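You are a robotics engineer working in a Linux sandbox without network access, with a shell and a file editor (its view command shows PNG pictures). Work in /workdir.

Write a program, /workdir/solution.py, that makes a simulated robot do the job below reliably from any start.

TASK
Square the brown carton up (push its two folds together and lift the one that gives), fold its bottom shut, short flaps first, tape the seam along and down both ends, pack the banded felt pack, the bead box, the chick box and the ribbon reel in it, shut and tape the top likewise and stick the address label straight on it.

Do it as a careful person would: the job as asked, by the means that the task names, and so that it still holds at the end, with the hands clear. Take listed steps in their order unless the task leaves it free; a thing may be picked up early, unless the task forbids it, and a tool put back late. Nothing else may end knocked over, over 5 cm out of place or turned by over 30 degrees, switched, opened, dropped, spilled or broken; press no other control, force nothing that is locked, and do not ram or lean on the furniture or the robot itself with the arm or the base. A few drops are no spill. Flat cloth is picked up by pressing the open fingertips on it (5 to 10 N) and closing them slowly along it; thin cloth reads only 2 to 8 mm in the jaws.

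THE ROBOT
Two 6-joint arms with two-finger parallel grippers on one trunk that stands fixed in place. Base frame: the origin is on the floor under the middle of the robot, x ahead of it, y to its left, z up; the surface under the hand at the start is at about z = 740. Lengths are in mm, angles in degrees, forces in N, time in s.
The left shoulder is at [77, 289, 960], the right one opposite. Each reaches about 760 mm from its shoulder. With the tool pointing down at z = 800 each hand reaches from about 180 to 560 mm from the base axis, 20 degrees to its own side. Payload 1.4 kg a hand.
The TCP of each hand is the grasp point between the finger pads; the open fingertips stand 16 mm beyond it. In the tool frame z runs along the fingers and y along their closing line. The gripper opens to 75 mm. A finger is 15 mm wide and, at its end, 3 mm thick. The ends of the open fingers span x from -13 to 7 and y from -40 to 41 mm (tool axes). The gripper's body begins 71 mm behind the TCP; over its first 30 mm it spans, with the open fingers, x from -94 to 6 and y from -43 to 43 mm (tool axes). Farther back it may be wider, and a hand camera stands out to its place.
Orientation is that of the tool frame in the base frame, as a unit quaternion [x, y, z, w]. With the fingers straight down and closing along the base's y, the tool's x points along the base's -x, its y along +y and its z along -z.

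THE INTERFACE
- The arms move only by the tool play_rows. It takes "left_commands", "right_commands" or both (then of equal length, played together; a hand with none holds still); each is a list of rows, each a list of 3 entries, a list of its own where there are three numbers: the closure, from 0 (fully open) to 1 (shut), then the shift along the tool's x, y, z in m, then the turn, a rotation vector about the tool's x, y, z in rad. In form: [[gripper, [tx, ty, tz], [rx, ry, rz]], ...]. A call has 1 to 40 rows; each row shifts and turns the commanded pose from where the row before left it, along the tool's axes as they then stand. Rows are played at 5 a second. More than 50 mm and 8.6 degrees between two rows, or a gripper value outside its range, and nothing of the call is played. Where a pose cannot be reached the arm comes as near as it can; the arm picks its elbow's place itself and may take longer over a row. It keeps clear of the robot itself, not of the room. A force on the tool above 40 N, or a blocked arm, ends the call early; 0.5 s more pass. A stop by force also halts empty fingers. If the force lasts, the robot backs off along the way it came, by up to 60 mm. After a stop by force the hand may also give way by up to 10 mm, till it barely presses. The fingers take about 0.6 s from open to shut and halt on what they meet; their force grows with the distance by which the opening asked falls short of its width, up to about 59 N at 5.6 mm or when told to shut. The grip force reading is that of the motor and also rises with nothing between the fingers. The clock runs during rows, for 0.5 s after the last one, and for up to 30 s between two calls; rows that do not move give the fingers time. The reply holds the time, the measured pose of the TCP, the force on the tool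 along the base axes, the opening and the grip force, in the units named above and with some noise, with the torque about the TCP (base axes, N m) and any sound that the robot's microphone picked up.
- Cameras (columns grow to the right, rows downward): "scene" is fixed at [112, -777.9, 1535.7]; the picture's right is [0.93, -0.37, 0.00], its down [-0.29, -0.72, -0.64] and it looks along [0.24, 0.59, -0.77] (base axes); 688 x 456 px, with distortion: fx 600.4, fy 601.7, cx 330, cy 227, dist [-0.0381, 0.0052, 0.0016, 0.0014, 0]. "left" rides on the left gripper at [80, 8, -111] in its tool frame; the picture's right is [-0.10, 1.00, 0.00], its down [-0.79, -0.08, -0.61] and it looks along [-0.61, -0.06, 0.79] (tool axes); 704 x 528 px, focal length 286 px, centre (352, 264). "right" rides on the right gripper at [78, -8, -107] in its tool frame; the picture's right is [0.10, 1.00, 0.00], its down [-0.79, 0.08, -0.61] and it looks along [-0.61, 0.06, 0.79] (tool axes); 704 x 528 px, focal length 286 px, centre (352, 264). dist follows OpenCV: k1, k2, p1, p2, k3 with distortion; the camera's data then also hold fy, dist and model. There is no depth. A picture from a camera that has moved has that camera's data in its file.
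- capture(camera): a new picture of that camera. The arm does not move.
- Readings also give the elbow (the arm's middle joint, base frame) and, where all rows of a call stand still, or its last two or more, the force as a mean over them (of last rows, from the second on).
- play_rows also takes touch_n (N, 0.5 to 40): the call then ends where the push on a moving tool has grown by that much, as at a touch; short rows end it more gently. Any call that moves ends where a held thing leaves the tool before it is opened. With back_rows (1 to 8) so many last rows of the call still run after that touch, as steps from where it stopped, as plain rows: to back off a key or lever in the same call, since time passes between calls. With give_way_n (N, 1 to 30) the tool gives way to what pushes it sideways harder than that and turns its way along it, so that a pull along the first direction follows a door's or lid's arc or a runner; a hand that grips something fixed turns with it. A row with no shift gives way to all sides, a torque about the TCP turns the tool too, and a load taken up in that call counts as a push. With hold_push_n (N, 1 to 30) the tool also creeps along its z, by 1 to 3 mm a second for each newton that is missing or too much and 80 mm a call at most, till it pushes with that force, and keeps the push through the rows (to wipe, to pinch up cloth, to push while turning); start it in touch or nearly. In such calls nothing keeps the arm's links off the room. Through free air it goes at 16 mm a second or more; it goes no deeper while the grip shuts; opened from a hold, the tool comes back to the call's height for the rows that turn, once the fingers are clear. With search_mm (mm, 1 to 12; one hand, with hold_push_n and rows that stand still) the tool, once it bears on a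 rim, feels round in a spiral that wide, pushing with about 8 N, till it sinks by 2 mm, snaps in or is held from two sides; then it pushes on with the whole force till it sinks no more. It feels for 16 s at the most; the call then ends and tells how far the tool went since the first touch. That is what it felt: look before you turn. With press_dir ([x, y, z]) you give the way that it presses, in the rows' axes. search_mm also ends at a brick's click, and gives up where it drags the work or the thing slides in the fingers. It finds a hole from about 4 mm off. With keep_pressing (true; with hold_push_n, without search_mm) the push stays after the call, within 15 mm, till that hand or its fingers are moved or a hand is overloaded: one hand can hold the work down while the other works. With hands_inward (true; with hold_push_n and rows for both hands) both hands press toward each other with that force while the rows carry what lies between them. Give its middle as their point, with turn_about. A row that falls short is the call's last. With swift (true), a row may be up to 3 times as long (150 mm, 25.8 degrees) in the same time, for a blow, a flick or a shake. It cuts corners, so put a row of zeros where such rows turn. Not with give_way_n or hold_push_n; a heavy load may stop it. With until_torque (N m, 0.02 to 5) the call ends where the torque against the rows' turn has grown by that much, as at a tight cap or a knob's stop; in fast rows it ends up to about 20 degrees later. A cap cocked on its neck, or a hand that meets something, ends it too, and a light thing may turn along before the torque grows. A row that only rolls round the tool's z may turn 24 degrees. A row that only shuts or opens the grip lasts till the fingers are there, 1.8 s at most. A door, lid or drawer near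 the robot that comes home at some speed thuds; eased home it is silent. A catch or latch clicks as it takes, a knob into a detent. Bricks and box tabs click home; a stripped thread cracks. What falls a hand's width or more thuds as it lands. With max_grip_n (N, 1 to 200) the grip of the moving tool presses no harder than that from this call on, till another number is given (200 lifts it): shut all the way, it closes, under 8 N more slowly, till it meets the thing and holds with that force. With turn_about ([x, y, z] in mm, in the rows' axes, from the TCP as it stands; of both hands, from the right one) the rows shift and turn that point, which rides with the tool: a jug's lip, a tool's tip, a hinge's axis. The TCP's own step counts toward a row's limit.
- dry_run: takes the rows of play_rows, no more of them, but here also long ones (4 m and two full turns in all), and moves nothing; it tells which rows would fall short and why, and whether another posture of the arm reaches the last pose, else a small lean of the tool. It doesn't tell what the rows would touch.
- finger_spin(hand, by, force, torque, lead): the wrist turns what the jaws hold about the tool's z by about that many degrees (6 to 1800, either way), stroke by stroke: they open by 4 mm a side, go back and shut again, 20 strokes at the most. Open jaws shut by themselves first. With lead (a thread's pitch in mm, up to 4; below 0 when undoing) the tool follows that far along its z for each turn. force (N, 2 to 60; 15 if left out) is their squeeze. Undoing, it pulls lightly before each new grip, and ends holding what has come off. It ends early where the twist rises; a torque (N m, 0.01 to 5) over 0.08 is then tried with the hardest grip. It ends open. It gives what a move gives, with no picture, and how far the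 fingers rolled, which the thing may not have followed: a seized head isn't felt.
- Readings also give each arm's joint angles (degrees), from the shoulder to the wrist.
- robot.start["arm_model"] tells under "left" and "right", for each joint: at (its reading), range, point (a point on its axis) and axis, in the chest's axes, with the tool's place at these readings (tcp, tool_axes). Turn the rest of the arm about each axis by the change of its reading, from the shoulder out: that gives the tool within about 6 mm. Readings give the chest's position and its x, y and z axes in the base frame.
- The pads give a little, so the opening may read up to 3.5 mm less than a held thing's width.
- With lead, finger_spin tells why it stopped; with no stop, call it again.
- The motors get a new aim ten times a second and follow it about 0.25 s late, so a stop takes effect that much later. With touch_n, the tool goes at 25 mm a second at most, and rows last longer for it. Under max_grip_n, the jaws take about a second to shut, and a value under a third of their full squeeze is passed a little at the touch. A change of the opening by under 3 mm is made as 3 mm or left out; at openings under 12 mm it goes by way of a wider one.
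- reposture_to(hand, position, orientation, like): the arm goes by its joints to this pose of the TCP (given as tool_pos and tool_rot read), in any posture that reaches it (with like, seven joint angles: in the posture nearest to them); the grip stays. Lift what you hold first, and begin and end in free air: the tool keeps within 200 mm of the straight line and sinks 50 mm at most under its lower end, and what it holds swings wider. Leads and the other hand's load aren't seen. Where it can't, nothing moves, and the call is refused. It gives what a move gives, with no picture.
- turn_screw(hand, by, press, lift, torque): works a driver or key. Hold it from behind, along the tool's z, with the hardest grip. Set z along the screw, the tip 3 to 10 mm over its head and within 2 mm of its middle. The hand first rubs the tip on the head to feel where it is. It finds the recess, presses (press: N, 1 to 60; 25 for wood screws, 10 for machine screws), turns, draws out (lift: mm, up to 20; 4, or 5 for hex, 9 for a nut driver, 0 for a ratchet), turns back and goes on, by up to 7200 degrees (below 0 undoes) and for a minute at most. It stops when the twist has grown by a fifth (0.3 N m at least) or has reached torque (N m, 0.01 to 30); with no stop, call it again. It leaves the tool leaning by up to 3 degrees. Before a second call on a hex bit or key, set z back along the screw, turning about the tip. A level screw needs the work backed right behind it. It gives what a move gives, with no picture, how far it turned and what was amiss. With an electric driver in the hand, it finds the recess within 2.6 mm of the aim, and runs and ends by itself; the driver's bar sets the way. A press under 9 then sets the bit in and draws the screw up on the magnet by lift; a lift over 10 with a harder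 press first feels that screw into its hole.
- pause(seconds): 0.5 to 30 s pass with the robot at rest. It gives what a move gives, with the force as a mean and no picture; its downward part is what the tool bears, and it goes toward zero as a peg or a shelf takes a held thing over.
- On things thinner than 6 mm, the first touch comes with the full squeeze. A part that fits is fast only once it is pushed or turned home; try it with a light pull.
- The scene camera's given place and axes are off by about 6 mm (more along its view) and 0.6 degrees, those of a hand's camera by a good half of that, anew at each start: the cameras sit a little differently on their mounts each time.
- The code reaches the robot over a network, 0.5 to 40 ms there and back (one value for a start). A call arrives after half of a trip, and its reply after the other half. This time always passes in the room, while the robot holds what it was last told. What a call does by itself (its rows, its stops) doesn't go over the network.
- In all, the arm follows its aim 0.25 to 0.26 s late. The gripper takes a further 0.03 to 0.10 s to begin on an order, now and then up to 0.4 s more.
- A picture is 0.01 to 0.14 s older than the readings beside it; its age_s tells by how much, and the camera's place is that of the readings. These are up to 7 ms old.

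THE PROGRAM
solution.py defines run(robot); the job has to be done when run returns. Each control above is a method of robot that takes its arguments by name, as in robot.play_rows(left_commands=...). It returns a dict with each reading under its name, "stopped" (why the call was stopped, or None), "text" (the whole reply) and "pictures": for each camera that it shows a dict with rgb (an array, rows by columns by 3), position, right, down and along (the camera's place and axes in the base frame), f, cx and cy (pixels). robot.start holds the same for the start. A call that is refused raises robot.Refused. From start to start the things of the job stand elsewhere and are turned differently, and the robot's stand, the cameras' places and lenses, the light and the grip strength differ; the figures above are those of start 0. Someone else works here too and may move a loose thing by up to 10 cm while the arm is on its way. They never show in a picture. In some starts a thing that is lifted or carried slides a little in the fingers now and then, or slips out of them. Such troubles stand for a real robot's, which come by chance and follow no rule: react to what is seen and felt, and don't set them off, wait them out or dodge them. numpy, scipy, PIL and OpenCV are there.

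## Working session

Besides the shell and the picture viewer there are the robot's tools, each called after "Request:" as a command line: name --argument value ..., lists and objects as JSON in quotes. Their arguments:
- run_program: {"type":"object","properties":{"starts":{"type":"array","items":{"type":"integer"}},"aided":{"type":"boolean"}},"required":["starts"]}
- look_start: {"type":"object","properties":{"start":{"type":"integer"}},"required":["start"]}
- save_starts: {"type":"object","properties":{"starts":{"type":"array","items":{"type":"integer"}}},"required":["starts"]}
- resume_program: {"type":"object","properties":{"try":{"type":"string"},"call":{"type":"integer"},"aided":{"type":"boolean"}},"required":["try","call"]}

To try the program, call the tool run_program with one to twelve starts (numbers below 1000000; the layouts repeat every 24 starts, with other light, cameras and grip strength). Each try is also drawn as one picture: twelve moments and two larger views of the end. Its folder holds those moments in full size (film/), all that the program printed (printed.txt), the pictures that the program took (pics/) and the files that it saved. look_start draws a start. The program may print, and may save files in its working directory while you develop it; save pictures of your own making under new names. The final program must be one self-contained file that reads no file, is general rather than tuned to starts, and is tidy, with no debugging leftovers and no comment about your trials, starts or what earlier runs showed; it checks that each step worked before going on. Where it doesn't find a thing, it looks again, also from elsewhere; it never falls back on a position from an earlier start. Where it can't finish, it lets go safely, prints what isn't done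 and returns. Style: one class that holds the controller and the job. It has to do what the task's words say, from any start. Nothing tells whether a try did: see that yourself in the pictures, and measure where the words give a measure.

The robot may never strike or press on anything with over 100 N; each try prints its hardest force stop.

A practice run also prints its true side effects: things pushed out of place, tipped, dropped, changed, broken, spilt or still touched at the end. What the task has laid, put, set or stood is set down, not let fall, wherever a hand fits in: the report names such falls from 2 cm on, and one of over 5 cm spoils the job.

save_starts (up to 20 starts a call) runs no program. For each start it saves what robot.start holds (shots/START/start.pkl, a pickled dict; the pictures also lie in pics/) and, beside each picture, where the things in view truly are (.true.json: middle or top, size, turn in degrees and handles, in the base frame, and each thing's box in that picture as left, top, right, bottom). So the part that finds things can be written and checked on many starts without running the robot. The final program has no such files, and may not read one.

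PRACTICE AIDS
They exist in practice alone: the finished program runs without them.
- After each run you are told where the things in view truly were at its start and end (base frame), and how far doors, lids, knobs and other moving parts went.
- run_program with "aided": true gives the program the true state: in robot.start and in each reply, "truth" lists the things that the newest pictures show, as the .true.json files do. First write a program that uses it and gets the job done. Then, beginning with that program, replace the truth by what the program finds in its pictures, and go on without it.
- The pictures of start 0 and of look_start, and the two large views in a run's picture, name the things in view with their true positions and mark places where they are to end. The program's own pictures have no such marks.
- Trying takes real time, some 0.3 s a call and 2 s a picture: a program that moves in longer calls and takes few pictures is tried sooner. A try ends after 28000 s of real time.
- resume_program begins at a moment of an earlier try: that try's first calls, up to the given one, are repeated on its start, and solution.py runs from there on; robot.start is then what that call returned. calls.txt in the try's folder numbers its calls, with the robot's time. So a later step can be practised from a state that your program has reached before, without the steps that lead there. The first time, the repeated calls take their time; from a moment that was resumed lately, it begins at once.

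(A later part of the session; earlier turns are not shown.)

```bash
cd /workdir; python3 - <<'E'
import cv2,glob,numpy as np
I=[]
for k in (76,80,24,30,31,33,35,37,38,41):
    im=cv2.imread('runs/127_start%d/i.png'%k)
    parts=[im[60:470,i*704+130:i*704+580] for i in range(im.shape[1]//704)]
    while len(parts)<3: parts.append(0*parts[0])
    im=cv2.resize(np.hstack(parts),None,fx=.55,fy=.55,interpolation=cv2.INTER_AREA); cv2.putText(im,str(k),(5,20),0,.7,(0,255,255),2); I.append(im)
cv2.imwrite('v/o.png',np.vstack([np.hstack(I[i:i+2]) for i in range(0,10,2)]))
E
tail -32 runs/127_start29/log.txt | cut -c1-170; tail -22 runs/127_start40/log.txt | cut -c1-170
```

```text
294 576.4 == step 7 tape the bottom cpu 9
297 583.4    fit carton 2 x1 0.98 [437 -87 -1 1 90 90 90 90 -0 -0 1 1] d [2 -1 -1]
302 598.3    fit carton 2 x1 0.61 [477 -77 -12 0 90 90 90 90 0 -12 -0 -9] d [2 8 -12]
302 598.3    fit carton 2 x11 0.56 [474 -88 -9 -1 90 90 90 90 -0 -9 -0 -3] d [-1 -3 -9]
302 598.3    fit carton 2 x1 0.35 [464 -67 -1 1 90 90 90 90 -0 3 2 -23] d [29 18 -1]
302 598.3    fit carton 2 x11 0.14 [497 -226 29 1 90 90 90 90 -0 -0 2 0] d [62 -141 29]
305 604.8    fit carton 2 x1 0.67 [471 -79 -4 -2 90 90 90 90 -0 -2 3 0] d [-4 6 -4]
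305 604.8    fit carton 2 x11 0.61 [477 -70 4 -1 90 90 90 90 -0 -1 -0 -0] d [1 15 4]
305 604.8    fit carton 2 x1 0.45 [452 -72 19 0 90 90 90 90 -0 -16 2 -6] d [17 13 19]
305 604.8    fit carton 2 x11 0.37 [453 -70 18 0 90 90 90 90 -0 -0 2 -9] d [18 16 18]
333 659.7    fit carton 13 x1 0.79 [463 -69 3 -1 90 90 90 90 1 -8 4 -3] d [-12 16 3]
333 659.7    fit carton 13 x11 0.78 [464 -69 2 -1 90 90 90 90 1 -7 -1 -3] d [-11 16 2]
333 659.7    fit carton 13 x1 0.46 [436 -78 -3 -6 90 90 90 90 -0 -3 -15 -14] d [0 7 -3]
333 659.7    fit carton 13 x11 0.56 [451 -83 22 -6 90 90 90 90 -0 2 -19 8] d [15 2 22]
333 659.7 BOX [458 -76 863] az82 x[0.02 0.17 -0.99]z[-0.99 0.13 -0.00] bbf:90 ftf:1 lbf:90 rw:89
          skew 89
Trouble while trying to lay the carton down: the carton can't be found as it should be.
341 680.9    fit carton 2 x1 0.59 [473 -79 -7 -0 90 90 90 90 -0 -10 3 -6] d [-3 6 -7]
341 680.9    fit carton 2 x11 0.61 [475 -84 -12 -0 90 90 90 90 -0 -12 0 -3] d [-1 1 -12]
341 680.9    fit carton 2 x1 0.33 [468 -69 -2 1 90 90 90 90 -0 -0 2 -14] d [33 16 -2]
341 680.9    fit carton 2 x11 0.17 [496 -218 30 1 90 90 90 90 -0 -0 2 0] d [61 -133 30]
344 687.2    fit carton 2 x1 0.68 [470 -79 -2 -3 90 90 90 90 0 -4 1 -3] d [-5 6 -2]
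344 687.2    fit carton 2 x11 0.60 [476 -71 5 -2 90 90 90 90 -0 -2 -2 -4] d [1 15 5]
344 687.2    fit carton 2 x1 0.40 [452 -72 21 2 90 90 90 90 -0 -0 2 -5] d [16 13 21]
344 687.2    fit carton 2 x11 0.35 [452 -70 18 0 90 90 90 90 -0 -0 2 -11] d [17 16 18]
372 742.5    fit carton 13 x1 0.77 [464 -70 3 -0 90 90 90 90 3 -7 2 -1] d [-12 15 3]
372 742.5    fit carton 13 x11 0.77 [464 -70 2 -1 90 90 90 90 3 -6 -0 1] d [-12 15 2]
372 742.5    fit carton 13 x1 0.45 [436 -79 -3 -6 90 90 90 90 -0 -3 -16 -14] d [1 7 -3]
372 742.5    fit carton 13 x11 0.56 [450 -81 24 -5 90 90 90 90 -0 3 -9 8] d [14 4 24]
372 742.5 BOX [458 -76 863] az82 x[0.02 0.17 -0.99]z[-0.99 0.13 -0.00] bbf:90 ftf:1 lbf:90 rw:89
          skew 89
FAIL Trouble("the carton can't be found as it should be") [('achieve', 2348), ('recover', 2332), ('locate', 165), ('locate', 1297)]
461 840.4    fit carton 2 x1 0.96 [422 -112 -4 1 90 90 90 90 3 -3 -0 -0] d [7 -8 -4]
461 840.4 BOX [412 -109 864] az129  bbf:90 fbf:90 lbf:90 rbf:91 rw:88
461 840.4 == step 7 tape the bottom cpu 23
Trouble while trying to lay the carton down: the hands find no way to squeeze the carton.
469 846.9    fit carton 2 x1 0.97 [422 -112 1 0 90 90 90 90 3 -2 -1 -0] d [0 0 1]
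469 846.9 BOX [412 -109 864] az129  bbf:90 fbf:90 lbf:90 rbf:91 rw:88
Trouble while trying to lay the carton down: the hands find no way to squeeze the carton.
477 853.4    fit carton 2 x1 0.96 [423 -112 -0 1 90 90 90 90 3 -3 -1 -0] d [0 0 -0]
477 853.4 BOX [412 -109 864] az129  bbf:90 fbf:90 lbf:90 rbf:91 rw:88
Trouble while trying to lay the carton down: the hands find no way to squeeze the carton.
485 859.9    fit carton 2 x1 0.96 [423 -111 0 0 90 90 90 90 3 -2 -1 -0] d [0 1 0]
485 859.9 BOX [412 -109 864] az129  bbf:90 fbf:90 lbf:90 rbf:91 rw:88
Trouble while trying to lay the carton down: the hands find no way to squeeze the carton.
493 866.3    fit carton 2 x1 0.96 [423 -110 -0 -0 90 90 90 90 3 -1 -0 -0] d [-0 1 -0]
493 866.3 BOX [412 -109 864] az129  bbf:90 fbf:90 lbf:90 rbf:91 rw:88
Trouble while trying to lay the carton down: the hands find no way to squeeze the carton.
501 872.8    fit carton 2 x1 0.96 [423 -110 0 0 90 90 90 90 3 -1 0 -0] d [-0 0 0]
501 872.8 BOX [412 -109 864] az129  bbf:90 fbf:90 lbf:90 rbf:91 rw:88
Trouble while trying to lay the carton down: the hands find no way to squeeze the carton.
509 879.3    fit carton 2 x1 0.97 [423 -111 -0 1 90 90 90 90 3 -2 -1 -0] d [1 -1 -0]
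509 879.3 BOX [412 -109 864] az129  bbf:90 fbf:90 lbf:90 rbf:91 rw:88
FAIL Stuck('6 attempts to lay the carton down have failed') [('achieve', 2350)]
```

View /workdir/v/o.png

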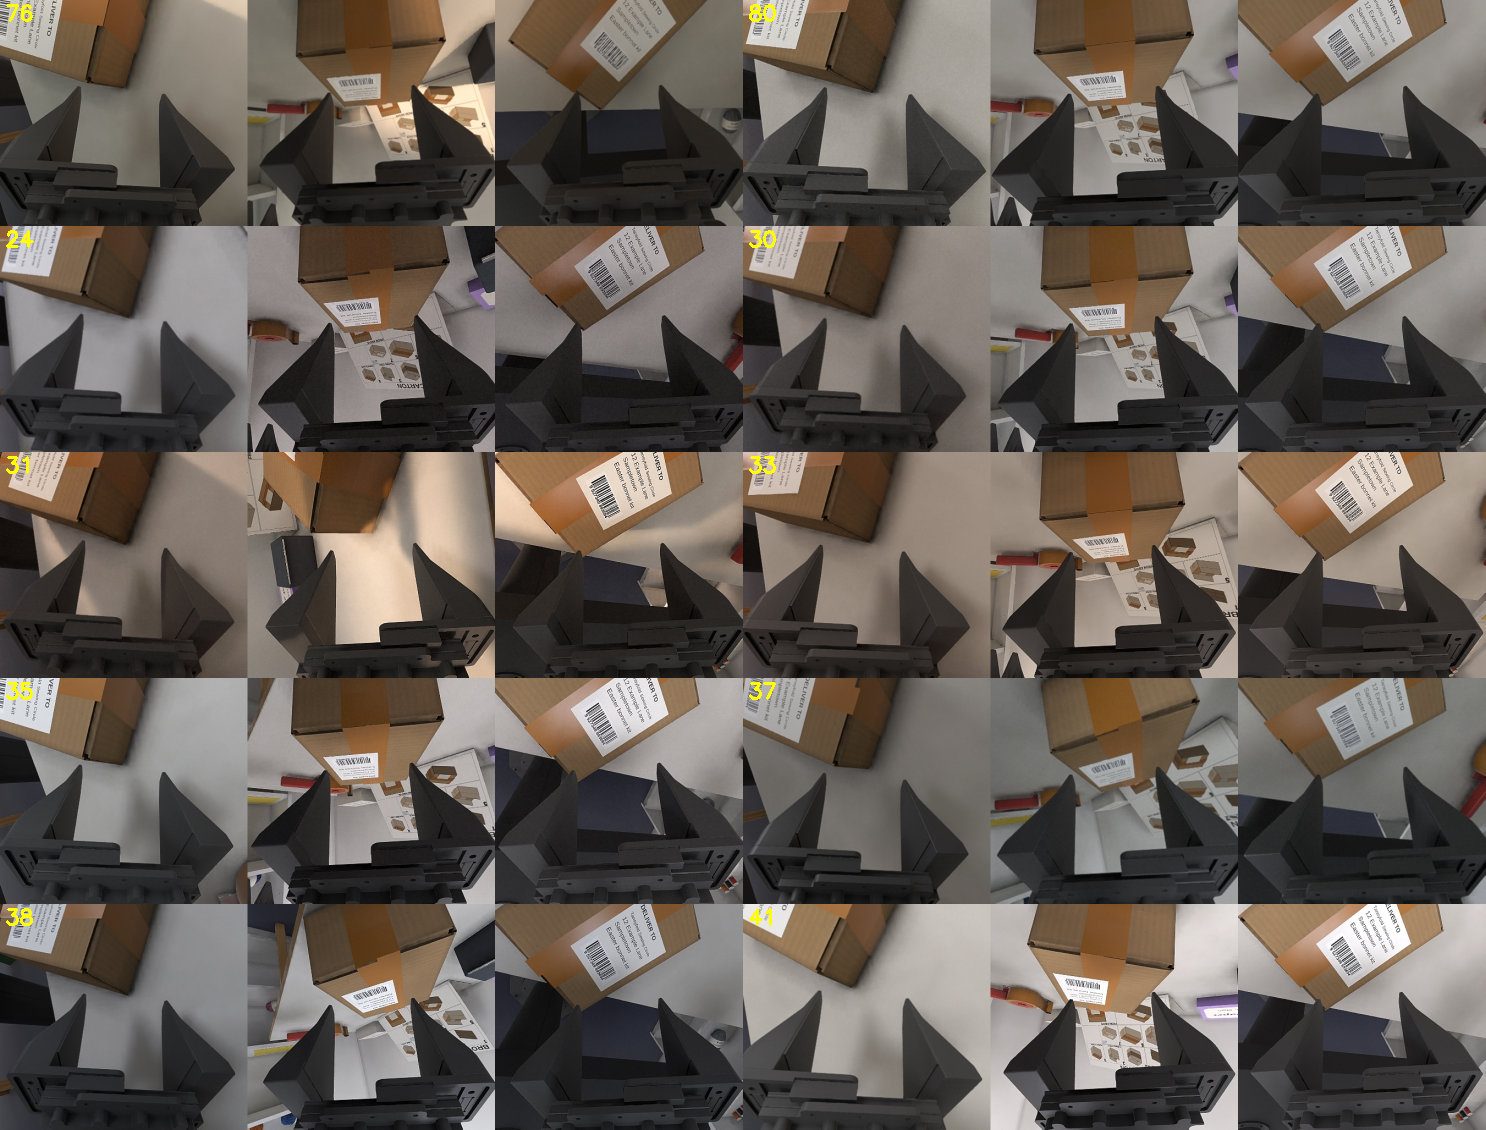

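```bash
cd /workdir; python3 vw.py 127 29 301 302 304 305; grep -E 'BOX|Trouble|!!|step [5-8]' runs/127_start29/log.txt | head -24 | cut -c1-150; cat tq.py | head -12
```

```text
 89 190.2 BOX [407 -216 819] az85 x[-0.09 -1.00 -0.00]z[1.00 -0.09 -0.00] rw:93
100 214.7 BOX [424 -102 864] az141  bbf:-3 rw:87
116 243.1 BOX [423 -100 864] az140  bbf:-3 btf:1 fbf:-2 lbf:52 rbf:48 rw:87
131 286.2 BOX [428 -98 864] az142  bbf:-4 btf:1 fbf:-1 lbf:90 rbf:90 rw:90
131 286.2 == step 5 crease the bottom's short flaps cpu 3
151 327.6 BOX [425 -96 864] az143  bbf:46 btf:2 fbf:49 lbf:90 rbf:90 rw:89
151 327.6 == step 6 fold the bottom's long flaps cpu 3
  !! 195  {'heard': 'snap, rip'}
  !! 210  {'heard': 'snap'}
Trouble while trying to tape the bottom: the tape broke on the seam.
226 455.2 BOX [425 -96 864] az144  bbf:90 btf:1 fbf:90 lbf:90 rbf:90 rw:89
  !! 283  {'heard': 'snap'}
294 576.4 BOX [432 -88 864] az143  bbf:90 fbf:90 lbf:90 rbf:90 rw:89
294 576.4 == step 7 tape the bottom cpu 9
333 659.7 BOX [458 -76 863] az82 x[0.02 0.17 -0.99]z[-0.99 0.13 -0.00] bbf:90 ftf:1 lbf:90 rw:89
Trouble while trying to lay the carton down: the carton can't be found as it should be.
372 742.5 BOX [458 -76 863] az82 x[0.02 0.17 -0.99]z[-0.99 0.13 -0.00] bbf:90 ftf:1 lbf:90 rw:89
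FAIL Trouble("the carton can't be found as it should be") [('achieve', 2348), ('recover', 2332), ('locate', 165), ('locate', 1297)]
"tq.py RUN START first last : both tips in the carton's frame, call by call"
import sys; sys.path.insert(0,'/workdir')
from x3 import *
r,k,a,b=map(int,sys.argv[1:5])
for c in range(a,b+1):
    try: st=load_state(r,c,k)
    except Exception as e: continue
    g=Dev(None,None,at=1); g.__dict__.update(st)
    if c==a: C,B=g.box
    rd=g.reading
    print(c,'%.0f'%rd['t'],*['%s %s F%s z%s m%.0f'%(h[0],f0(B.T@(g.pose(h,None,TIP)[0]-C)),f0(B.T@g.push(h,TIP)),f1(B.T@g.pose(h)[1][:,2]),margin(g.aim[h])) for h in SIDE],rd.get('heard') or '',(rd.get('stopped') or '')[:40])
```

View /workdir/v/o.png

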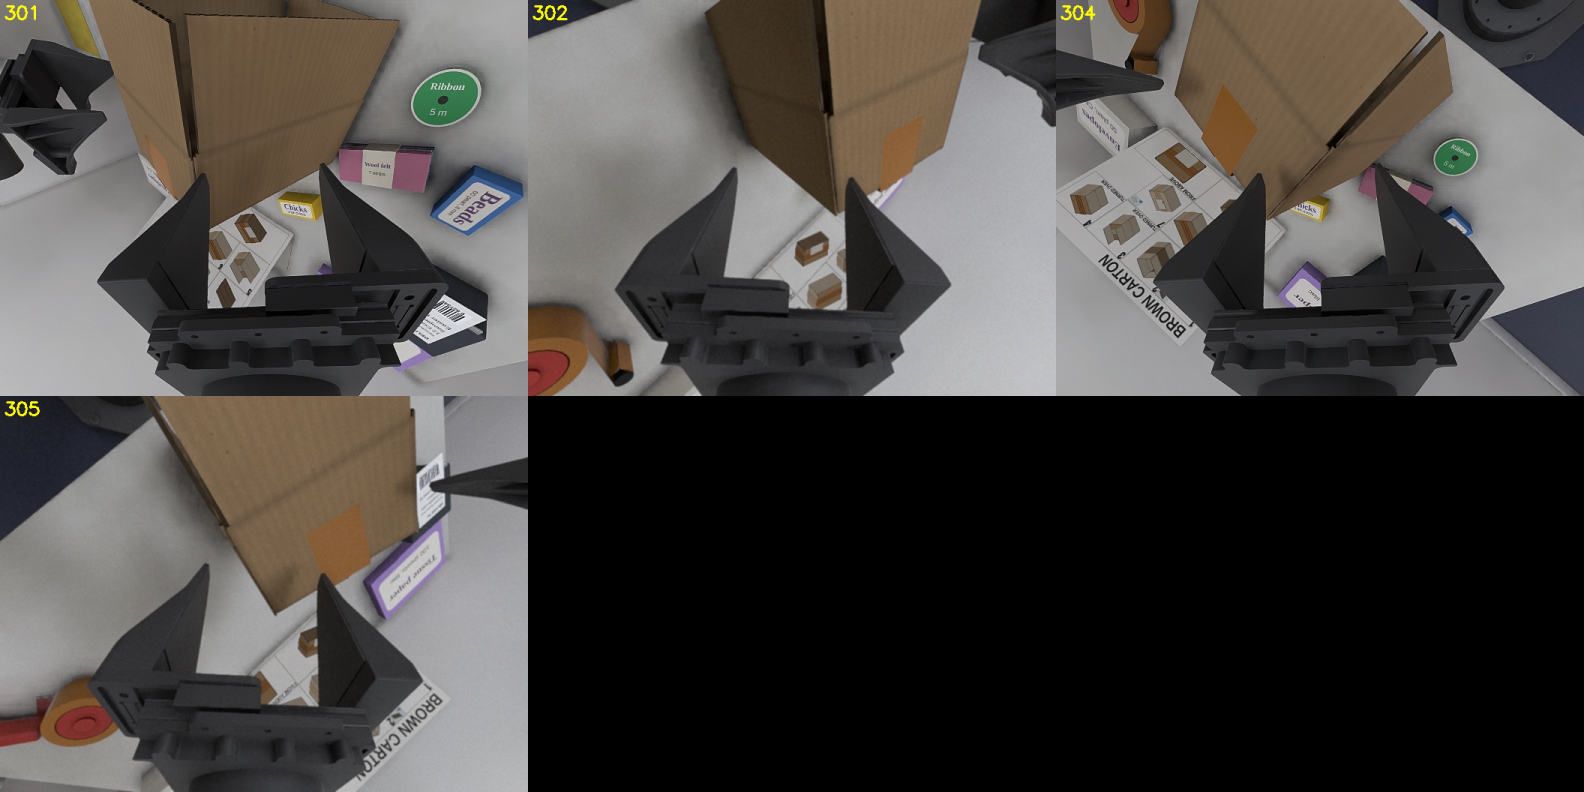

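```bash
cd /workdir; export OMP_NUM_THREADS=1; cat > /tmp/h.py <<'E'
import sys; sys.path.insert(0,'/workdir')
from x3 import *
g=Dev(None,None,at=(127,461,40)); print(f0(g.box[0]),arctan(g.box[1][1,0],g.box[1][0,0])%180,g.work,{n:f0(p) for n,p in g.places.items()})
def lay(g,az,off,spot=vec(0,-55,-5)):
    start=crosswise(g.box); goal=lying(start[0][:2]+off,az,CROSSWISE)
    path=[(*pose,.5) for _,*pose in g.flight(start,goal,-90,(FLAP,2),CROSSWISE)]
    try: W=g.plan_squeeze(start,path+[(goal[0]-2*Z,goal[1],0)],spot,8); return sum(w['cost'] for w in W.values())
    except NoWay: return 999
c0,B0=g.box; a0=arctan(B0[1,0],B0[0,0])%180
part=int(sys.argv[1])
for az in ((128,133,138),(143,150,156))[part]:
  for x,y in((423,-111),(400,-100),(445,-100),(425,-75),(425,-130)):
    g.expect((vec(x,y,c0[2]),turn(Z,az-a0)@B0),g.bends[1:5],g.bends[5:])
    sh=[]
    centre,axes=g.box; swing=143-az; place=g.work
    def poses(share): return centre + share * vec(*place - centre[:2], 0), turn(Z, share * swing) @ axes
    for along in(-30,0,-60,30):
        try: W=g.plan_squeeze(crosswise(g.box),[(*crosswise(poses(s)),0) for s in(.33,.67,1)],vec(0,along,-10),5); sh.append(sum(w['cost'] for w in W.values()))
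        except NoWay: sh.append(999)
    print(az,x,y,'lay',f0([lay(g,80,vec(40,0)),lay(g,80,vec(40,-25)),lay(g,90,vec(40,-25))]),'shift',f0(sh))
E
(python3 /tmp/h.py 0 > /tmp/o0 &) ; python3 /tmp/h.py 1 > /tmp/o1; sleep 5; cat /tmp/o0 /tmp/o1; grep -E 'BOX|Trouble|!!|step [3-8]' runs/127_start40/log.txt | head -20 | cut -c1-150
```

```text
[422 -112 867] 128.28150277547886 [ 425. -115.] {'flat carton': '[426 -149 -94]', 'gun': '[643 -541 36]', 'felt pack': '[539 164 112]', 'bead box': '[365 100 0]', 'chick box': '[485 55 -60]', 'ribbon reel': '[387 175 12]', 'feeder': '[691 35 -117]'}
128 423 -111 lay [999 999 999] shift [999 999 999 999]
128 400 -100 lay [999 999 999] shift [999 999 999 999]
128 445 -100 lay [999 999 999] shift [999 999 999 999]
128 425 -75 lay [999 999 999] shift [999 999 999 999]
128 425 -130 lay [999 999 999] shift [999 999 999 999]
133 423 -111 lay [39 41 45] shift [14 14 32 30]
133 400 -100 lay [48 50 53] shift [30 15 38 26]
133 445 -100 lay [28 28 30] shift [19 39 31 46]
133 425 -75 lay [41 42 44] shift [22 20 37 44]
133 425 -130 lay [27 28 36] shift [13 14 24 24]
138 423 -111 lay [31 32 36] shift [10 12 21 29]
138 400 -100 lay [31 33 37] shift [18 12 23 24]
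138 445 -100 lay [23 23 25] shift [13 20 24 34]
138 425 -75 lay [29 29 30] shift [17 14 24 27]
138 425 -130 lay [22 23 31] shift [11 12 15 23]
[422 -112 867] 128.28150277547886 [ 425. -115.] {'flat carton': '[426 -149 -94]', 'gun': '[643 -541 36]', 'felt pack': '[539 164 112]', 'bead box': '[365 100 0]', 'chick box': '[485 55 -60]', 'ribbon reel': '[387 175 12]', 'feeder': '[691 35 -117]'}
143 423 -111 lay [23 25 28] shift [9 11 15 20]
143 400 -100 lay [26 29 32] shift [11 11 17 18]
143 445 -100 lay [21 22 23] shift [11 13 15 22]
143 425 -75 lay [24 25 25] shift [11 13 17 20]
143 425 -130 lay [21 22 29] shift [9 11 12 20]
150 423 -111 lay [17 20 19] shift [9 12 13 15]
150 400 -100 lay [22 23 22] shift [10 12 17 16]
150 445 -100 lay [14 16 17] shift [9 13 13 18]
150 425 -75 lay [18 19 19] shift [10 14 14 19]
150 425 -130 lay [17 17 17] shift [11 12 13 14]
156 423 -111 lay [15 16 16] shift [9 10 12 14]
156 400 -100 lay [16 17 16] shift [10 10 15 15]
156 445 -100 lay [13 15 16] shift [8 10 11 16]
156 425 -75 lay [16 16 16] shift [9 12 13 18]
156 425 -130 lay [15 15 15] shift [11 11 14 12]
123 232.5 BOX [410 -218 819] az87 x[-0.04 -1.00 -0.00]z[1.00 -0.04 0.00] rw:93
134 257.0 BOX [418 -112 864] az141  bbf:-3 fbf:1 rw:87
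134 257.0 == step 3 stand it bottom up cpu 2
150 285.0 BOX [418 -109 864] az140  bbf:-3 btf:1 fbf:-2 lbf:53 rbf:46 rw:87
150 285.0 == step 4 fold the bottom's short flaps cpu 4
166 329.9 BOX [414 -114 864] az136  bbf:-3 fbf:-1 lbf:89 rbf:92 rw:92
166 329.9 == step 5 crease the bottom's short flaps cpu 4
187 375.0 BOX [412 -114 864] az136  bbf:46 btf:2 fbf:48 lbf:89 rbf:91 rw:90
187 375.0 == step 6 fold the bottom's long flaps cpu 3
Trouble while trying to tape the bottom: the tape didn't take on the end wall.
229 448.9 BOX [396 -110 864] az133  bbf:51 btf:1 fbf:50 lbf:89 rbf:91 rw:87
  !! 272  {'heard': 'snap, rip'}
  !! 288  {'heard': 'snap'}
Trouble while trying to tape the bottom: the tape broke on the seam.
304 577.6 BOX [395 -111 864] az133  bbf:90 btf:1 fbf:90 lbf:90 rbf:91 rw:88
  !! 363  {'heard': 'snap'}
  !! 368 stopped in row 34 (right hand): the held thing left the tool; the commanded pose is now the measured one {}
Trouble while trying to tape the bottom: the gun has slipped out of the fingers.
380 705.0 BOX [404 -103 864] az132  bbf:90 btf:1 fbf:90 lbf:90 rbf:91 rw:88
  !! 419  {'heard': 'rip, rip'}
```

```bash
cd /workdir; export OMP_NUM_THREADS=1; python3 tp.py 127 29 188 199 | cut -c1-120; echo; python3 tp.py 127 40 266 275| cut -c1-120; echo; grep -n '!!' runs/127_start30/log.txt | cut -c1-80; grep -n "def footprint" -A22 src/28_sight.py
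```

```text
188 383 roller [-97 1 57] tau-4 lean0 F [0 -1 -3] m41 L [10 -1 45] [-1 -0 -14] w21.8  
189 385 roller [-89 1 56] tau-5 lean-0 F [1 -1 -5] m42 L [10 -1 45] [-1 -0 -14] w21.8  
190 388 roller [-89 1 56] tau-5 lean-0 F [1 -1 -5] m42 L [57 -2 104] [1 -0 1] w21.8  
191 391 roller [-89 0 56] tau-5 lean-0 F [1 -1 -5] m42 L [354 -359 171] [0 1 1] w21.8  
192 393 roller [-46 -3 57] tau-11 lean-0 F [0 -0 -4] m50 L [355 -360 171] [0 1 1] w21.8 rip 
193 395 roller [-23 -1 57] tau-22 lean-0 F [1 0 -4] m50 L [355 -360 171] [0 1 1] w21.8  
194 397 roller [6 -1 57] tau-32 lean-0 F [1 0 -5] m42 L [355 -359 171] [0 1 1] w21.8  
195 400 roller [35 0 58] tau-42 lean0 F [1 0 -4] m36 L [355 -359 171] [0 1 1] w21.8 snap, rip 
196 402 roller [64 0 58] tau-50 lean0 F [3 1 -3] m34 L [355 -359 171] [0 1 1] w21.8 rip 
197 403 roller [88 1 58] tau-53 lean0 F [3 2 -4] m35 L [355 -359 171] [0 1 1] w21.8 rip 
198 406 roller [88 1 58] tau-53 lean0 F [3 2 -4] m35 L [-2 -60 97] [-1 1 -1] w21.8  
199 410 roller [88 1 58] tau-53 lean0 F [3 2 -4] m35 L [6 -55 43] [1 -0 -13] w21.8  

266 505 roller [-100 1 59] tau-4 lean0 F [0 -1 -3] m49 L [11 -0 47] [-2 0 -15] w21.8  
267 507 roller [-88 -1 58] tau-4 lean0 F [1 -1 -4] m50 L [11 -1 47] [-2 0 -15] w21.8  
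268 510 roller [-88 -1 58] tau-4 lean-0 F [1 -0 -4] m50 L [57 0 105] [1 -0 1] w21.8  
269 513 roller [-88 -1 58] tau-4 lean-0 F [1 -0 -4] m50 L [408 -323 177] [0 1 1] w21.8  
270 515 roller [-53 -3 60] tau-11 lean-1 F [0 0 -4] m51 L [409 -323 177] [0 1 1] w21.8  
271 517 roller [-28 -2 60] tau-22 lean-0 F [1 1 -3] m44 L [409 -323 177] [0 1 1] w21.8  
272 519 roller [2 -1 61] tau-32 lean-0 F [1 1 -4] m40 L [409 -323 177] [0 1 1] w21.8 snap, rip 
273 521 roller [30 2 61] tau-42 lean0 F [1 -0 -5] m38 L [409 -323 177] [0 1 1] w21.8 rip 
274 523 roller [59 1 61] tau-50 lean-0 F [2 0 -3] m39 L [409 -323 176] [0 1 1] w21.8 rip 
275 525 roller [83 2 62] tau-53 lean0 F [2 0 -4] m41 L [409 -323 176] [0 1 1] w21.8 rip 

52:  !! 208 stopped in row 1 (right hand): the held thing left the tool; the com
67:  !! 275  {'heard': 'rip, rip'}
68:  !! 290  {'heard': 'snap'}
111:  !! 414 stopped in row 5 (right hand): the held thing left the tool; the co
173:  !! 633  {'heard': 'rip, snap, rip'}
174:  !! 650  {'heard': 'snap, rip'}
175:  !! 665  {'heard': 'snap'}
184:  !! 699 stopped in row 13 (right hand): the held thing left the tool; the c
207:  !! 765  {'heard': 'snap, rip'}
208:  !! 795  {'heard': 'snap, rip'}
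209:  !! 797  {'heard': 'snap'}
86:def footprint(block):
87-    """A level block drawn out up and down without end."""
88-    centre, axes, half = block
89-    return centre, axes, np.where(np.abs(axes[2]) > 0.9, 2000, half)
90-
91-
92-def spots(block):
93-    """Points spread over a level block."""
94-    centre, axes, half = block
95-    x, y = combinations(np.linspace(-1, 1, 7), np.linspace(-1, 1, 5))
96-    return centre + times(x * half[0], axes[:, 0]) + times(y * half[1], axes[:, 1])
97-
98-
99-def patch(place, first, last, half_width):
100-    """A piece of the table and all above it, from first to last along the heading of a place."""
101-    origin, axes = on_table(place)
102-    return origin + axes[:, 0] * (first + last) / 2, axes, vec((last - first) / 2, half_width, 2000)
103-
104-
105-def between(start, goal, share, pivot=HALF_WIDTH * X):
106-    """The place of a thing on its way to another, as it turns about a point of its own: the flat carton's middle."""
107-    first, last = (place[:2] + (turn(Z, place[2]) @ pivot)[:2] for place in (start, goal))
108-    azimuth = start[2] + share * (goal[2] - start[2])
```

```bash
cd /workdir; export OMP_NUM_THREADS=1; cat > /tmp/seam.py <<'E'
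import sys; sys.path.insert(0,'/workdir')
from x3 import *
g=Dev(None,None,at=1)
for d in sorted(glob.glob('/workdir/runs/%s_start*'%sys.argv[1])):
    rows=[]
    for c in sorted(int(os.path.basename(f)[:-3]) for f in glob.glob(d+'/state/*.pk')):
        st=pickle.load(open(d+'/state/%d.pk'%c,'rb'))
        if not st['held']['right'] or st['held']['right'][0]!='gun' or st['box'] is None: rows.append(None); continue
        g.__dict__.update(st); C,B=g.box; B=B*A(-1,-1,1); p,R=g.pose('right',None,g.gun_in_hand[0]); G=B.T@R@g.gun_in_hand[1]
        h=g.reading.get('heard') or ''
        rows.append((c,B.T@(p-C),arctan(G[0,0],-G[2,0]),B.T@g.push('right',g.gun_in_hand[0]),'S' if 'snap' in h else 'r' if 'rip' in h else '.',C[2]))
    for i in range(14,len(rows)-6):
        a=rows[i]; W=rows[i-14:i+6]
        if all(W) and -65<a[1][0]<-35 and abs(a[1][2]-60)<12 and rows[i-1][1][0]<-70:
            print(d[-2:],a[0],'B' if a[5]>830 else 'T',''.join(r[4] for r in W[:14]),''.join(r[4] for r in W[14:]),'x',f0([r[1][0] for r in W[13:]]),'z',f0([r[1][2] for r in W[13:18]]),'y',f0([r[1][1] for r in W[13:18]]),'Fx',f1([r[3][0] for r in W[14:19]]),'Fz',f1([r[3][2] for r in W[14:18]]))
E
python3 /tmp/seam.py 127
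```

```text
24 203 B r.r......r.... rrrrrr x [-90 -51 -26 2 30 61 86] z [56 57 58 58 59] y [1 -1 -2 -0 2] Fx [0.5 0.9 1.2 1.4 1.6] Fz [-4.9 -3.9 -4.2 -4.8]
24 512 T Sr.......r.r.. rrrrrr x [-90 -51 -27 1 32 59 84] z [57 57 58 59 60] y [-1 -3 -0 -2 3] Fx [0.5 1.0 2.5 1.6 3.8] Fz [-3.6 -4.0 -1.8 -5.1]
29 192 B rrr........... r..Srr x [-89 -46 -23 6 35 64 88] z [56 57 57 57 58] y [0 -3 -1 -1 0] Fx [0.3 0.6 0.8 1.1 2.6] Fz [-4.5 -4.2 -4.5 -4.5]
29 265 B .r.r.......r.. rrrrrr x [-90 -51 -27 2 31 63 83] z [56 57 57 57 58] y [0 -2 -1 0 -0] Fx [0.5 1.2 1.6 3.0 3.2] Fz [-3.7 -3.2 -3.3 -2.2]
30 272 B rrr......r.r.. rrrrrr x [-89 -51 -25 2 34 61 86] z [58 59 59 59 59] y [-0 -2 -0 -0 2] Fx [0.5 0.7 1.6 1.4 3.4] Fz [-4.1 -4.2 -3.2 -4.3]
30 647 T Srr......r.r.. ...Srr x [-87 -49 -26 6 34 60 86] z [59 60 60 60 60] y [2 -2 -3 -1 2] Fx [0.5 1.9 2.7 3.1 3.9] Fz [-3.9 -1.4 -2.1 -3.1]
30 779 T S.r......r.r.. rrrrrr x [-90 -55 -29 3 33 62 86] z [58 59 60 59 61] y [1 -1 -4 2 0] Fx [0.2 1.5 0.7 0.4 2.3] Fz [-3.6 -0.9 -4.8 -3.8]
31 217 B rr.r.......r.. rrrrrr x [-88 -49 -21 5 36 66 89] z [56 57 57 58 58] y [-1 -2 -1 -2 0] Fx [0.5 0.4 1.1 1.0 1.8] Fz [-3.4 -3.7 -3.0 -3.9]
31 540 T rr......r..r.. rrrrrr x [-86 -51 -26 5 32 61 88] z [55 56 57 57 58] y [1 -1 -1 -2 1] Fx [0.6 1.2 2.2 3.4 4.3] Fz [-4.4 -3.7 -2.3 -3.5]
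33 183 B rr......r..r.. rrrrrr x [-84 -45 -20 10 39 68 92] z [57 58 58 58 58] y [0 -1 -2 -0 -1] Fx [0.9 1.2 1.5 1.7 2.8] Fz [-4.0 -3.1 -4.1 -3.8]
33 478 T rrr........... rrrrrr x [-89 -52 -25 2 33 61 89] z [54 55 55 56 57] y [1 -3 -2 1 2] Fx [1.1 1.9 3.0 2.9 4.2] Fz [-2.9 -2.1 -2.9 -4.9]
35 227 B rr.......r..r. rrrrrr x [-89 -52 -25 3 34 62 86] z [59 59 59 60 61] y [-3 -1 -1 -0 2] Fx [0.6 1.3 2.2 2.0 3.1] Fz [-3.5 -3.3 -3.3 -4.1]
35 517 T Sr......r..r.. rrrrrr x [-90 -53 -27 1 31 60 85] z [59 59 59 60 62] y [-0 -2 -0 -1 0] Fx [0.7 1.2 2.6 3.3 4.0] Fz [-4.1 -3.8 -2.5 -3.0]
37 193 B rr.......r.... rrrrrr x [-90 -53 -25 -0 34 60 86] z [55 56 56 56 57] y [-0 -1 -1 0 1] Fx [0.6 1.1 2.4 2.1 4.0] Fz [-4.2 -3.9 -2.7 -4.2]
37 490 T S.r......r.r.. rrrrrr x [-89 -52 -26 3 33 62 87] z [58 58 59 59 60] y [-0 -1 -2 0 2] Fx [0.8 1.6 2.3 2.4 2.5] Fz [-3.2 -2.0 -3.1 -3.5]
37 557 T S.r......r.r.. rrrrrr x [-90 -56 -26 -0 30 60 83] z [58 59 59 59 60] y [1 -2 -2 -1 1] Fx [0.8 1.2 2.4 2.5 3.0] Fz [-3.1 -3.0 -2.2 -3.1]
38 224 B rr......r..... rrrrrr x [-91 -54 -27 0 32 60 85] z [57 58 58 58 59] y [0 -1 -1 0 0] Fx [0.6 0.9 1.4 1.4 2.9] Fz [-5.0 -4.6 -4.7 -4.7]
38 521 T rr.......r.r.. rrrrrr x [-87 -51 -24 3 36 63 88] z [56 57 58 59 59] y [-0 -2 -1 -1 0] Fx [0.4 0.7 1.7 0.8 2.1] Fz [-4.4 -4.1 -2.9 -4.8]
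40 270 B rr.......r.... ..Srrr x [-88 -53 -28 2 30 59 83] z [58 60 60 61 61] y [-1 -3 -2 -1 2] Fx [0.3 0.7 0.9 0.7 1.9] Fz [-3.6 -3.4 -3.8 -4.6]
40 345 B r.r........r.. rrrrrr x [-89 -52 -28 4 34 59 84] z [59 60 61 62 62] y [-1 -2 -1 -0 0] Fx [0.2 0.5 0.2 -0.2 1.5] Fz [-3.9 -4.0 -4.8 -4.4]
40 432 B rr.......r.r.. rrrrrr x [-89 -53 -29 1 30 58 84] z [58 59 60 60 61] y [-1 -2 -2 1 1] Fx [0.4 0.8 0.8 1.2 3.1] Fz [-4.8 -4.4 -5.0 -4.5]
41 237 B rrr.....r..... rrrrrr x [-89 -47 -23 7 36 66 89] z [58 58 58 57 57] y [-1 -0 -1 0 2] Fx [0.5 1.0 1.0 0.8 0.2] Fz [-4.5 -4.1 -4.5 -5.0]
41 558 T Sr.......r.r.. rrrrrr x [-87 -49 -21 8 37 66 90] z [56 56 56 57 56] y [-0 1 -0 -3 1] Fx [0.6 1.2 2.5 2.5 2.0] Fz [-4.2 -3.1 -0.8 -3.0]
76 179 B rr.......r.r.. rrrrrr x [-87 -48 -24 5 34 64 87] z [58 58 58 59 61] y [-1 -1 -1 -1 -0] Fx [0.9 1.6 2.5 3.9 4.4] Fz [-3.5 -2.7 -2.7 -2.6]
76 472 T Sr.......r.... rr..rr x [-89 -52 -29 0 -0 2 32] z [57 57 58 61 62] y [-0 -2 -1 -1 -2] Fx [0.8 2.0 0.6 0.5 2.3] Fz [-3.7 -2.4 1.3 1.0]
80 217 B rr.......r.r.. rrrrrr x [-85 -50 -20 6 37 67 86] z [56 56 56 56 55] y [-1 -1 -0 -0 -1] Fx [0.5 0.6 1.2 2.1 2.2] Fz [-3.2 -3.7 -3.1 -2.3]
80 540 T rr.r.........r rrrrrr x [-88 -47 -22 7 37 64 88] z [55 55 56 56 55] y [0 -0 -1 -3 -0] Fx [0.6 0.8 2.4 2.3 2.4] Fz [-3.8 -3.0 -1.1 -3.4]
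```

```bash
cd /workdir; grep -nE 'gun iou|Trouble|stays gun' runs/127_start40/log.txt | head -8 | cut -c1-120; grep -nE 'gun iou' runs/127_start29/log.txt | head -2 | cut -c1-120; python3 tp.py 127 40 250 266 | cut -c1-110
```

```text
5: 45  77.0 stays gun True [1.4 0.3 2.8]
45:194 387.4 stays gun True [-0.9 -1.0 1.9]
46:198 390.8 gun iou 0.902 area 31131 33411 shift [-3.5 -4.0] true [-2 8 -3]
48:208 412.1 gun iou 0.674 area 31131 39288 shift [-2.8 -15.0] true [2 -12 -3]
49:Trouble while trying to tape the bottom: the tape didn't take on the end wall.
56:236 462.6 stays gun True [-0.7 -1.1 2.3]
57:240 466.0 gun iou 0.904 area 32954 34618 shift [-2.8 -4.6] true [-0 5 -2]
59:250 486.3 gun iou 0.726 area 32954 42735 shift [-1.7 -17.7] true [1 -12 1]
41:162 342.9 gun iou 0.903 area 40488 39648 shift [-2.6 3.0] true [-9 2 -2]
43:172 363.4 gun iou 0.737 area 40488 43708 shift [-11.6 -9.7] true [-0 -2 4]
250 486 roller [-132 1 -5] tau-2 lean0 F [-1 -0 5] m43 L [11 -1 47] [-2 0 -15] w21.8  
251 488 roller [-126 2 -3] tau-3 lean0 F [2 -1 4] m41 L [11 -1 47] [-2 0 -15] w21.8  
252 489 roller [-125 1 -4] tau-3 lean0 F [4 -1 5] m39 L [11 -1 47] [-2 0 -15] w21.8  
253 490 roller [-123 1 -4] tau-2 lean0 F [5 -1 5] m37 L [12 -1 47] [-2 0 -15] w21.8  
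254 491 roller [-122 1 -4] tau-2 lean0 F [6 -1 5] m36 L [12 -1 47] [-2 0 -15] w21.8  
255 492 roller [-120 1 -4] tau-2 lean0 F [7 -1 5] m35 L [12 -1 47] [-2 0 -15] w21.8  
256 494 roller [-123 -0 10] tau-3 lean0 F [5 0 6] m37 L [12 -1 47] [-2 0 -15] w21.8 rip 
257 495 roller [-124 -0 27] tau-3 lean0 F [4 1 7] m38 L [12 -1 47] [-2 0 -15] w21.8 rip 
258 497 roller [-124 -0 43] tau-3 lean0 F [4 1 7] m38 L [12 -1 47] [-2 0 -15] w21.8  
259 498 roller [-120 -6 57] tau-3 lean-1 F [1 1 5] m41 L [12 -1 47] [-2 0 -15] w21.8  
260 499 roller [-118 -1 60] tau-2 lean-0 F [-0 1 5] m42 L [11 -0 47] [-2 0 -15] w21.8  
261 500 roller [-119 2 59] tau-2 lean0 F [-1 1 6] m44 L [11 -0 47] [-2 0 -15] w21.8  
262 501 roller [-108 1 64] tau-2 lean0 F [-1 0 5] m45 L [11 -0 47] [-2 0 -15] w21.8  
263 502 roller [-105 1 61] tau-2 lean0 F [-1 0 5] m46 L [11 -0 47] [-2 0 -15] w21.8  
264 503 roller [-105 1 61] tau-3 lean0 F [-1 -0 3] m47 L [11 -1 47] [-2 0 -15] w21.8  
265 504 roller [-104 1 60] tau-3 lean0 F [-0 -1 -0] m48 L [11 -1 47] [-2 0 -15] w21.8 rip 
266 505 roller [-100 1 59] tau-4 lean0 F [0 -1 -3] m49 L [11 -0 47] [-2 0 -15] w21.8  
```

```bash
cd /workdir; cat > solution.py <<'E'
import sys; sys.path.insert(0,'/workdir')
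from x3 import *
class Done(Exception): pass
@guarded
def run(robot):
    g=Dev(robot,None,at=(127,240,40)); g.attempt=1
    def hook(old,lane,along,height,tilt,a,k):
        if along==-55 and tilt==-12:
            pickle.dump(lane,open('/workdir/st/lane40.pk','wb')); g.dirty=True; g.save(); print('LANE at',g.calls)
            c,B=lane['box']
            def r(s,t,p):
                old(lane,s,ON_TOP,t,-Z,p,mm=8); g.say(s,t,p,'at',f1(B.T@(g.pose('right',None,g.gun_in_hand[0])[0]-c)),g.reading['heard'])
            r(-55,-12,8); r(-25,-22,8)
            I=[look(g,'left',c+B@vec(-70,0,50),200,None,-Z-.7*B[:,0]+.7*B[:,1],g.surroundings())['rgb'][...,::-1]]
            cv2.imwrite('i.png',np.hstack(I)); raise Done
    log_roll(g,hook); g.tape()
E
./fk.sh 3
```

```text
266 507.2 -55 -12 8 at [-40.6 31.9 24.1] None
267 509.3 -25 -22 8 at [-11.7 37.6 18.5] None
FAIL Done() [('roll', 77), ('hook', 15)]
```

Request:
resume_program --try "127_start40" --call 240 --aided true

```text
start 40: the program ran to its end; ended at 520 s after 33 calls; force stops 0; side effects: post gun is still touched; picture: runs/128_start40/film.png
truly, at the start (base frame, mm): brown carton middle [491.0, -267.0, 742.0], turned -20.0 degrees; banded felt pack middle [532.0, 167.0, 753.0], turned -68.0 degrees; brown carton inside top [477.0, -307.0, 818.0], turned -20.0 degrees; bead box middle [384.0, -63.0, 754.0], turned 158.0 degrees; chick box middle [454.0, 33.0, 757.0], turned -11.0 degrees; ribbon reel middle [377.0, 174.0, 752.0], turned 122.0 degrees; address label middle [656.0, 50.0, 815.0], turned -117.0 degrees; brown carton left bottom flap middle [430.0, -333.0, 748.0], turned to 0.0 degrees (shut 90.0, open 0.0); brown carton left wall middle [458.0, -256.0,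 748.0], turned to 2.0 degrees (shut 90.0, open 0.0); brown carton front bottom flap middle [462.0, -349.0, 742.0], turned to 0.0 degrees (shut 90.0, open 0.0); brown carton left top flap middle [485.0, -178.0, 748.0], turned to 0.0 degrees (shut 90.0, open 0.0); brown carton front top flap middle [520.0, -186.0, 742.0], turned to 0.0 degrees (shut 90.0, open 0.0); brown carton back bottom flap middle [603.0, -399.0, 751.0], turned to 0.0 degrees (shut 90.0, open 0.0); brown carton back wall middle [632.0, -318.0, 751.0], turned to 178.0 degrees (shut 90.0, open 0.0); brown carton back top flap middle [661.0, -236.0, 751.0], turned to 0.0 degrees (shut 90.0, open 0.0)
truly, at the end (base frame, mm): banded felt pack middle [532.0, 167.0, 753.0], turned -68.0 degrees; brown carton inside top [395.0, -106.0, 906.0], turned -48.0 degrees; bead box middle [354.0, 102.0, 754.0], turned 1.0 degrees; chick box middle [474.0, 61.0, 757.0], turned -60.0 degrees; ribbon reel middle [377.0, 174.0, 752.0], turned 122.0 degrees; address label middle [656.0, 50.0, 815.0], turned -117.0 degrees; red tape gun middle [415.0, -118.0, 1075.0], turned -42.0 degrees; brown carton back bottom flap middle [428.0, -85.0, 912.0], turned to 90.3 degrees (shut 90.0, open 0.0); brown carton back wall middle [456.0, -59.0, 864.0], turned to 92.6 degrees (shut 90.0, open 0.0); brown carton front bottom flap middle [367.0, -132.0, 912.0], turned to 90.4 degrees (shut 90.0, open 0.0); brown carton left bottom flap middle [346.0, -55.0, 908.0], turned to 90.1 degrees (shut 90.0, open 0.0); brown carton back top flap middle [455.0, -60.0, 778.0], turned to 1.9 degrees (shut 90.0, open 0.0); brown carton left wall middle [322.0, -26.0, 864.0], turned to 87.4 degrees (shut 90.0, open 0.0); brown carton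 left top flap middle [322.0, -26.0, 782.0], turned to 0.2 degrees (shut 90.0, open 0.0); label feeder middle [680.0, 38.0, 777.0], turned -117.0 degrees
truly, parts that move: brown carton left bottom flap turns from 90 (shut) to 0 (open) degrees: 0 at the start, 0 to 147.2 on the way, 90.1 at the end; brown carton left wall turns from 90 (shut) to 0 (open) degrees: 2 at the start, 2 to 135 on the way, 87.4 at the end; brown carton front bottom flap turns from 90 (shut) to 0 (open) degrees: 0 at the start, -2.3 to 90.4 on the way, 90.4 at the end; brown carton left top flap turns from 90 (shut) to 0 (open) degrees: 0 at the start, 0 to 0.5 on the way, 0.2 at the end; brown carton front top flap turns from 90 (shut) to 0 (open) degrees: 0 at the start, -0.4 to 4.2 on the way, 1.2 at the end; brown carton back bottom flap turns from 90 (shut) to 0 (open) degrees: 0 at the start, -16.8 to 90.3 on the way, 90.3 at the end; brown carton back wall turns from 90 (shut) to 0 (open) degrees: 178 at the start, 45 to 178 on the way, 92.6 at the end; brown carton back top flap turns from 90 (shut) to 0 (open) degrees: 0 at the start, 0 to 2.1 on the way, 1.9 at the end
```

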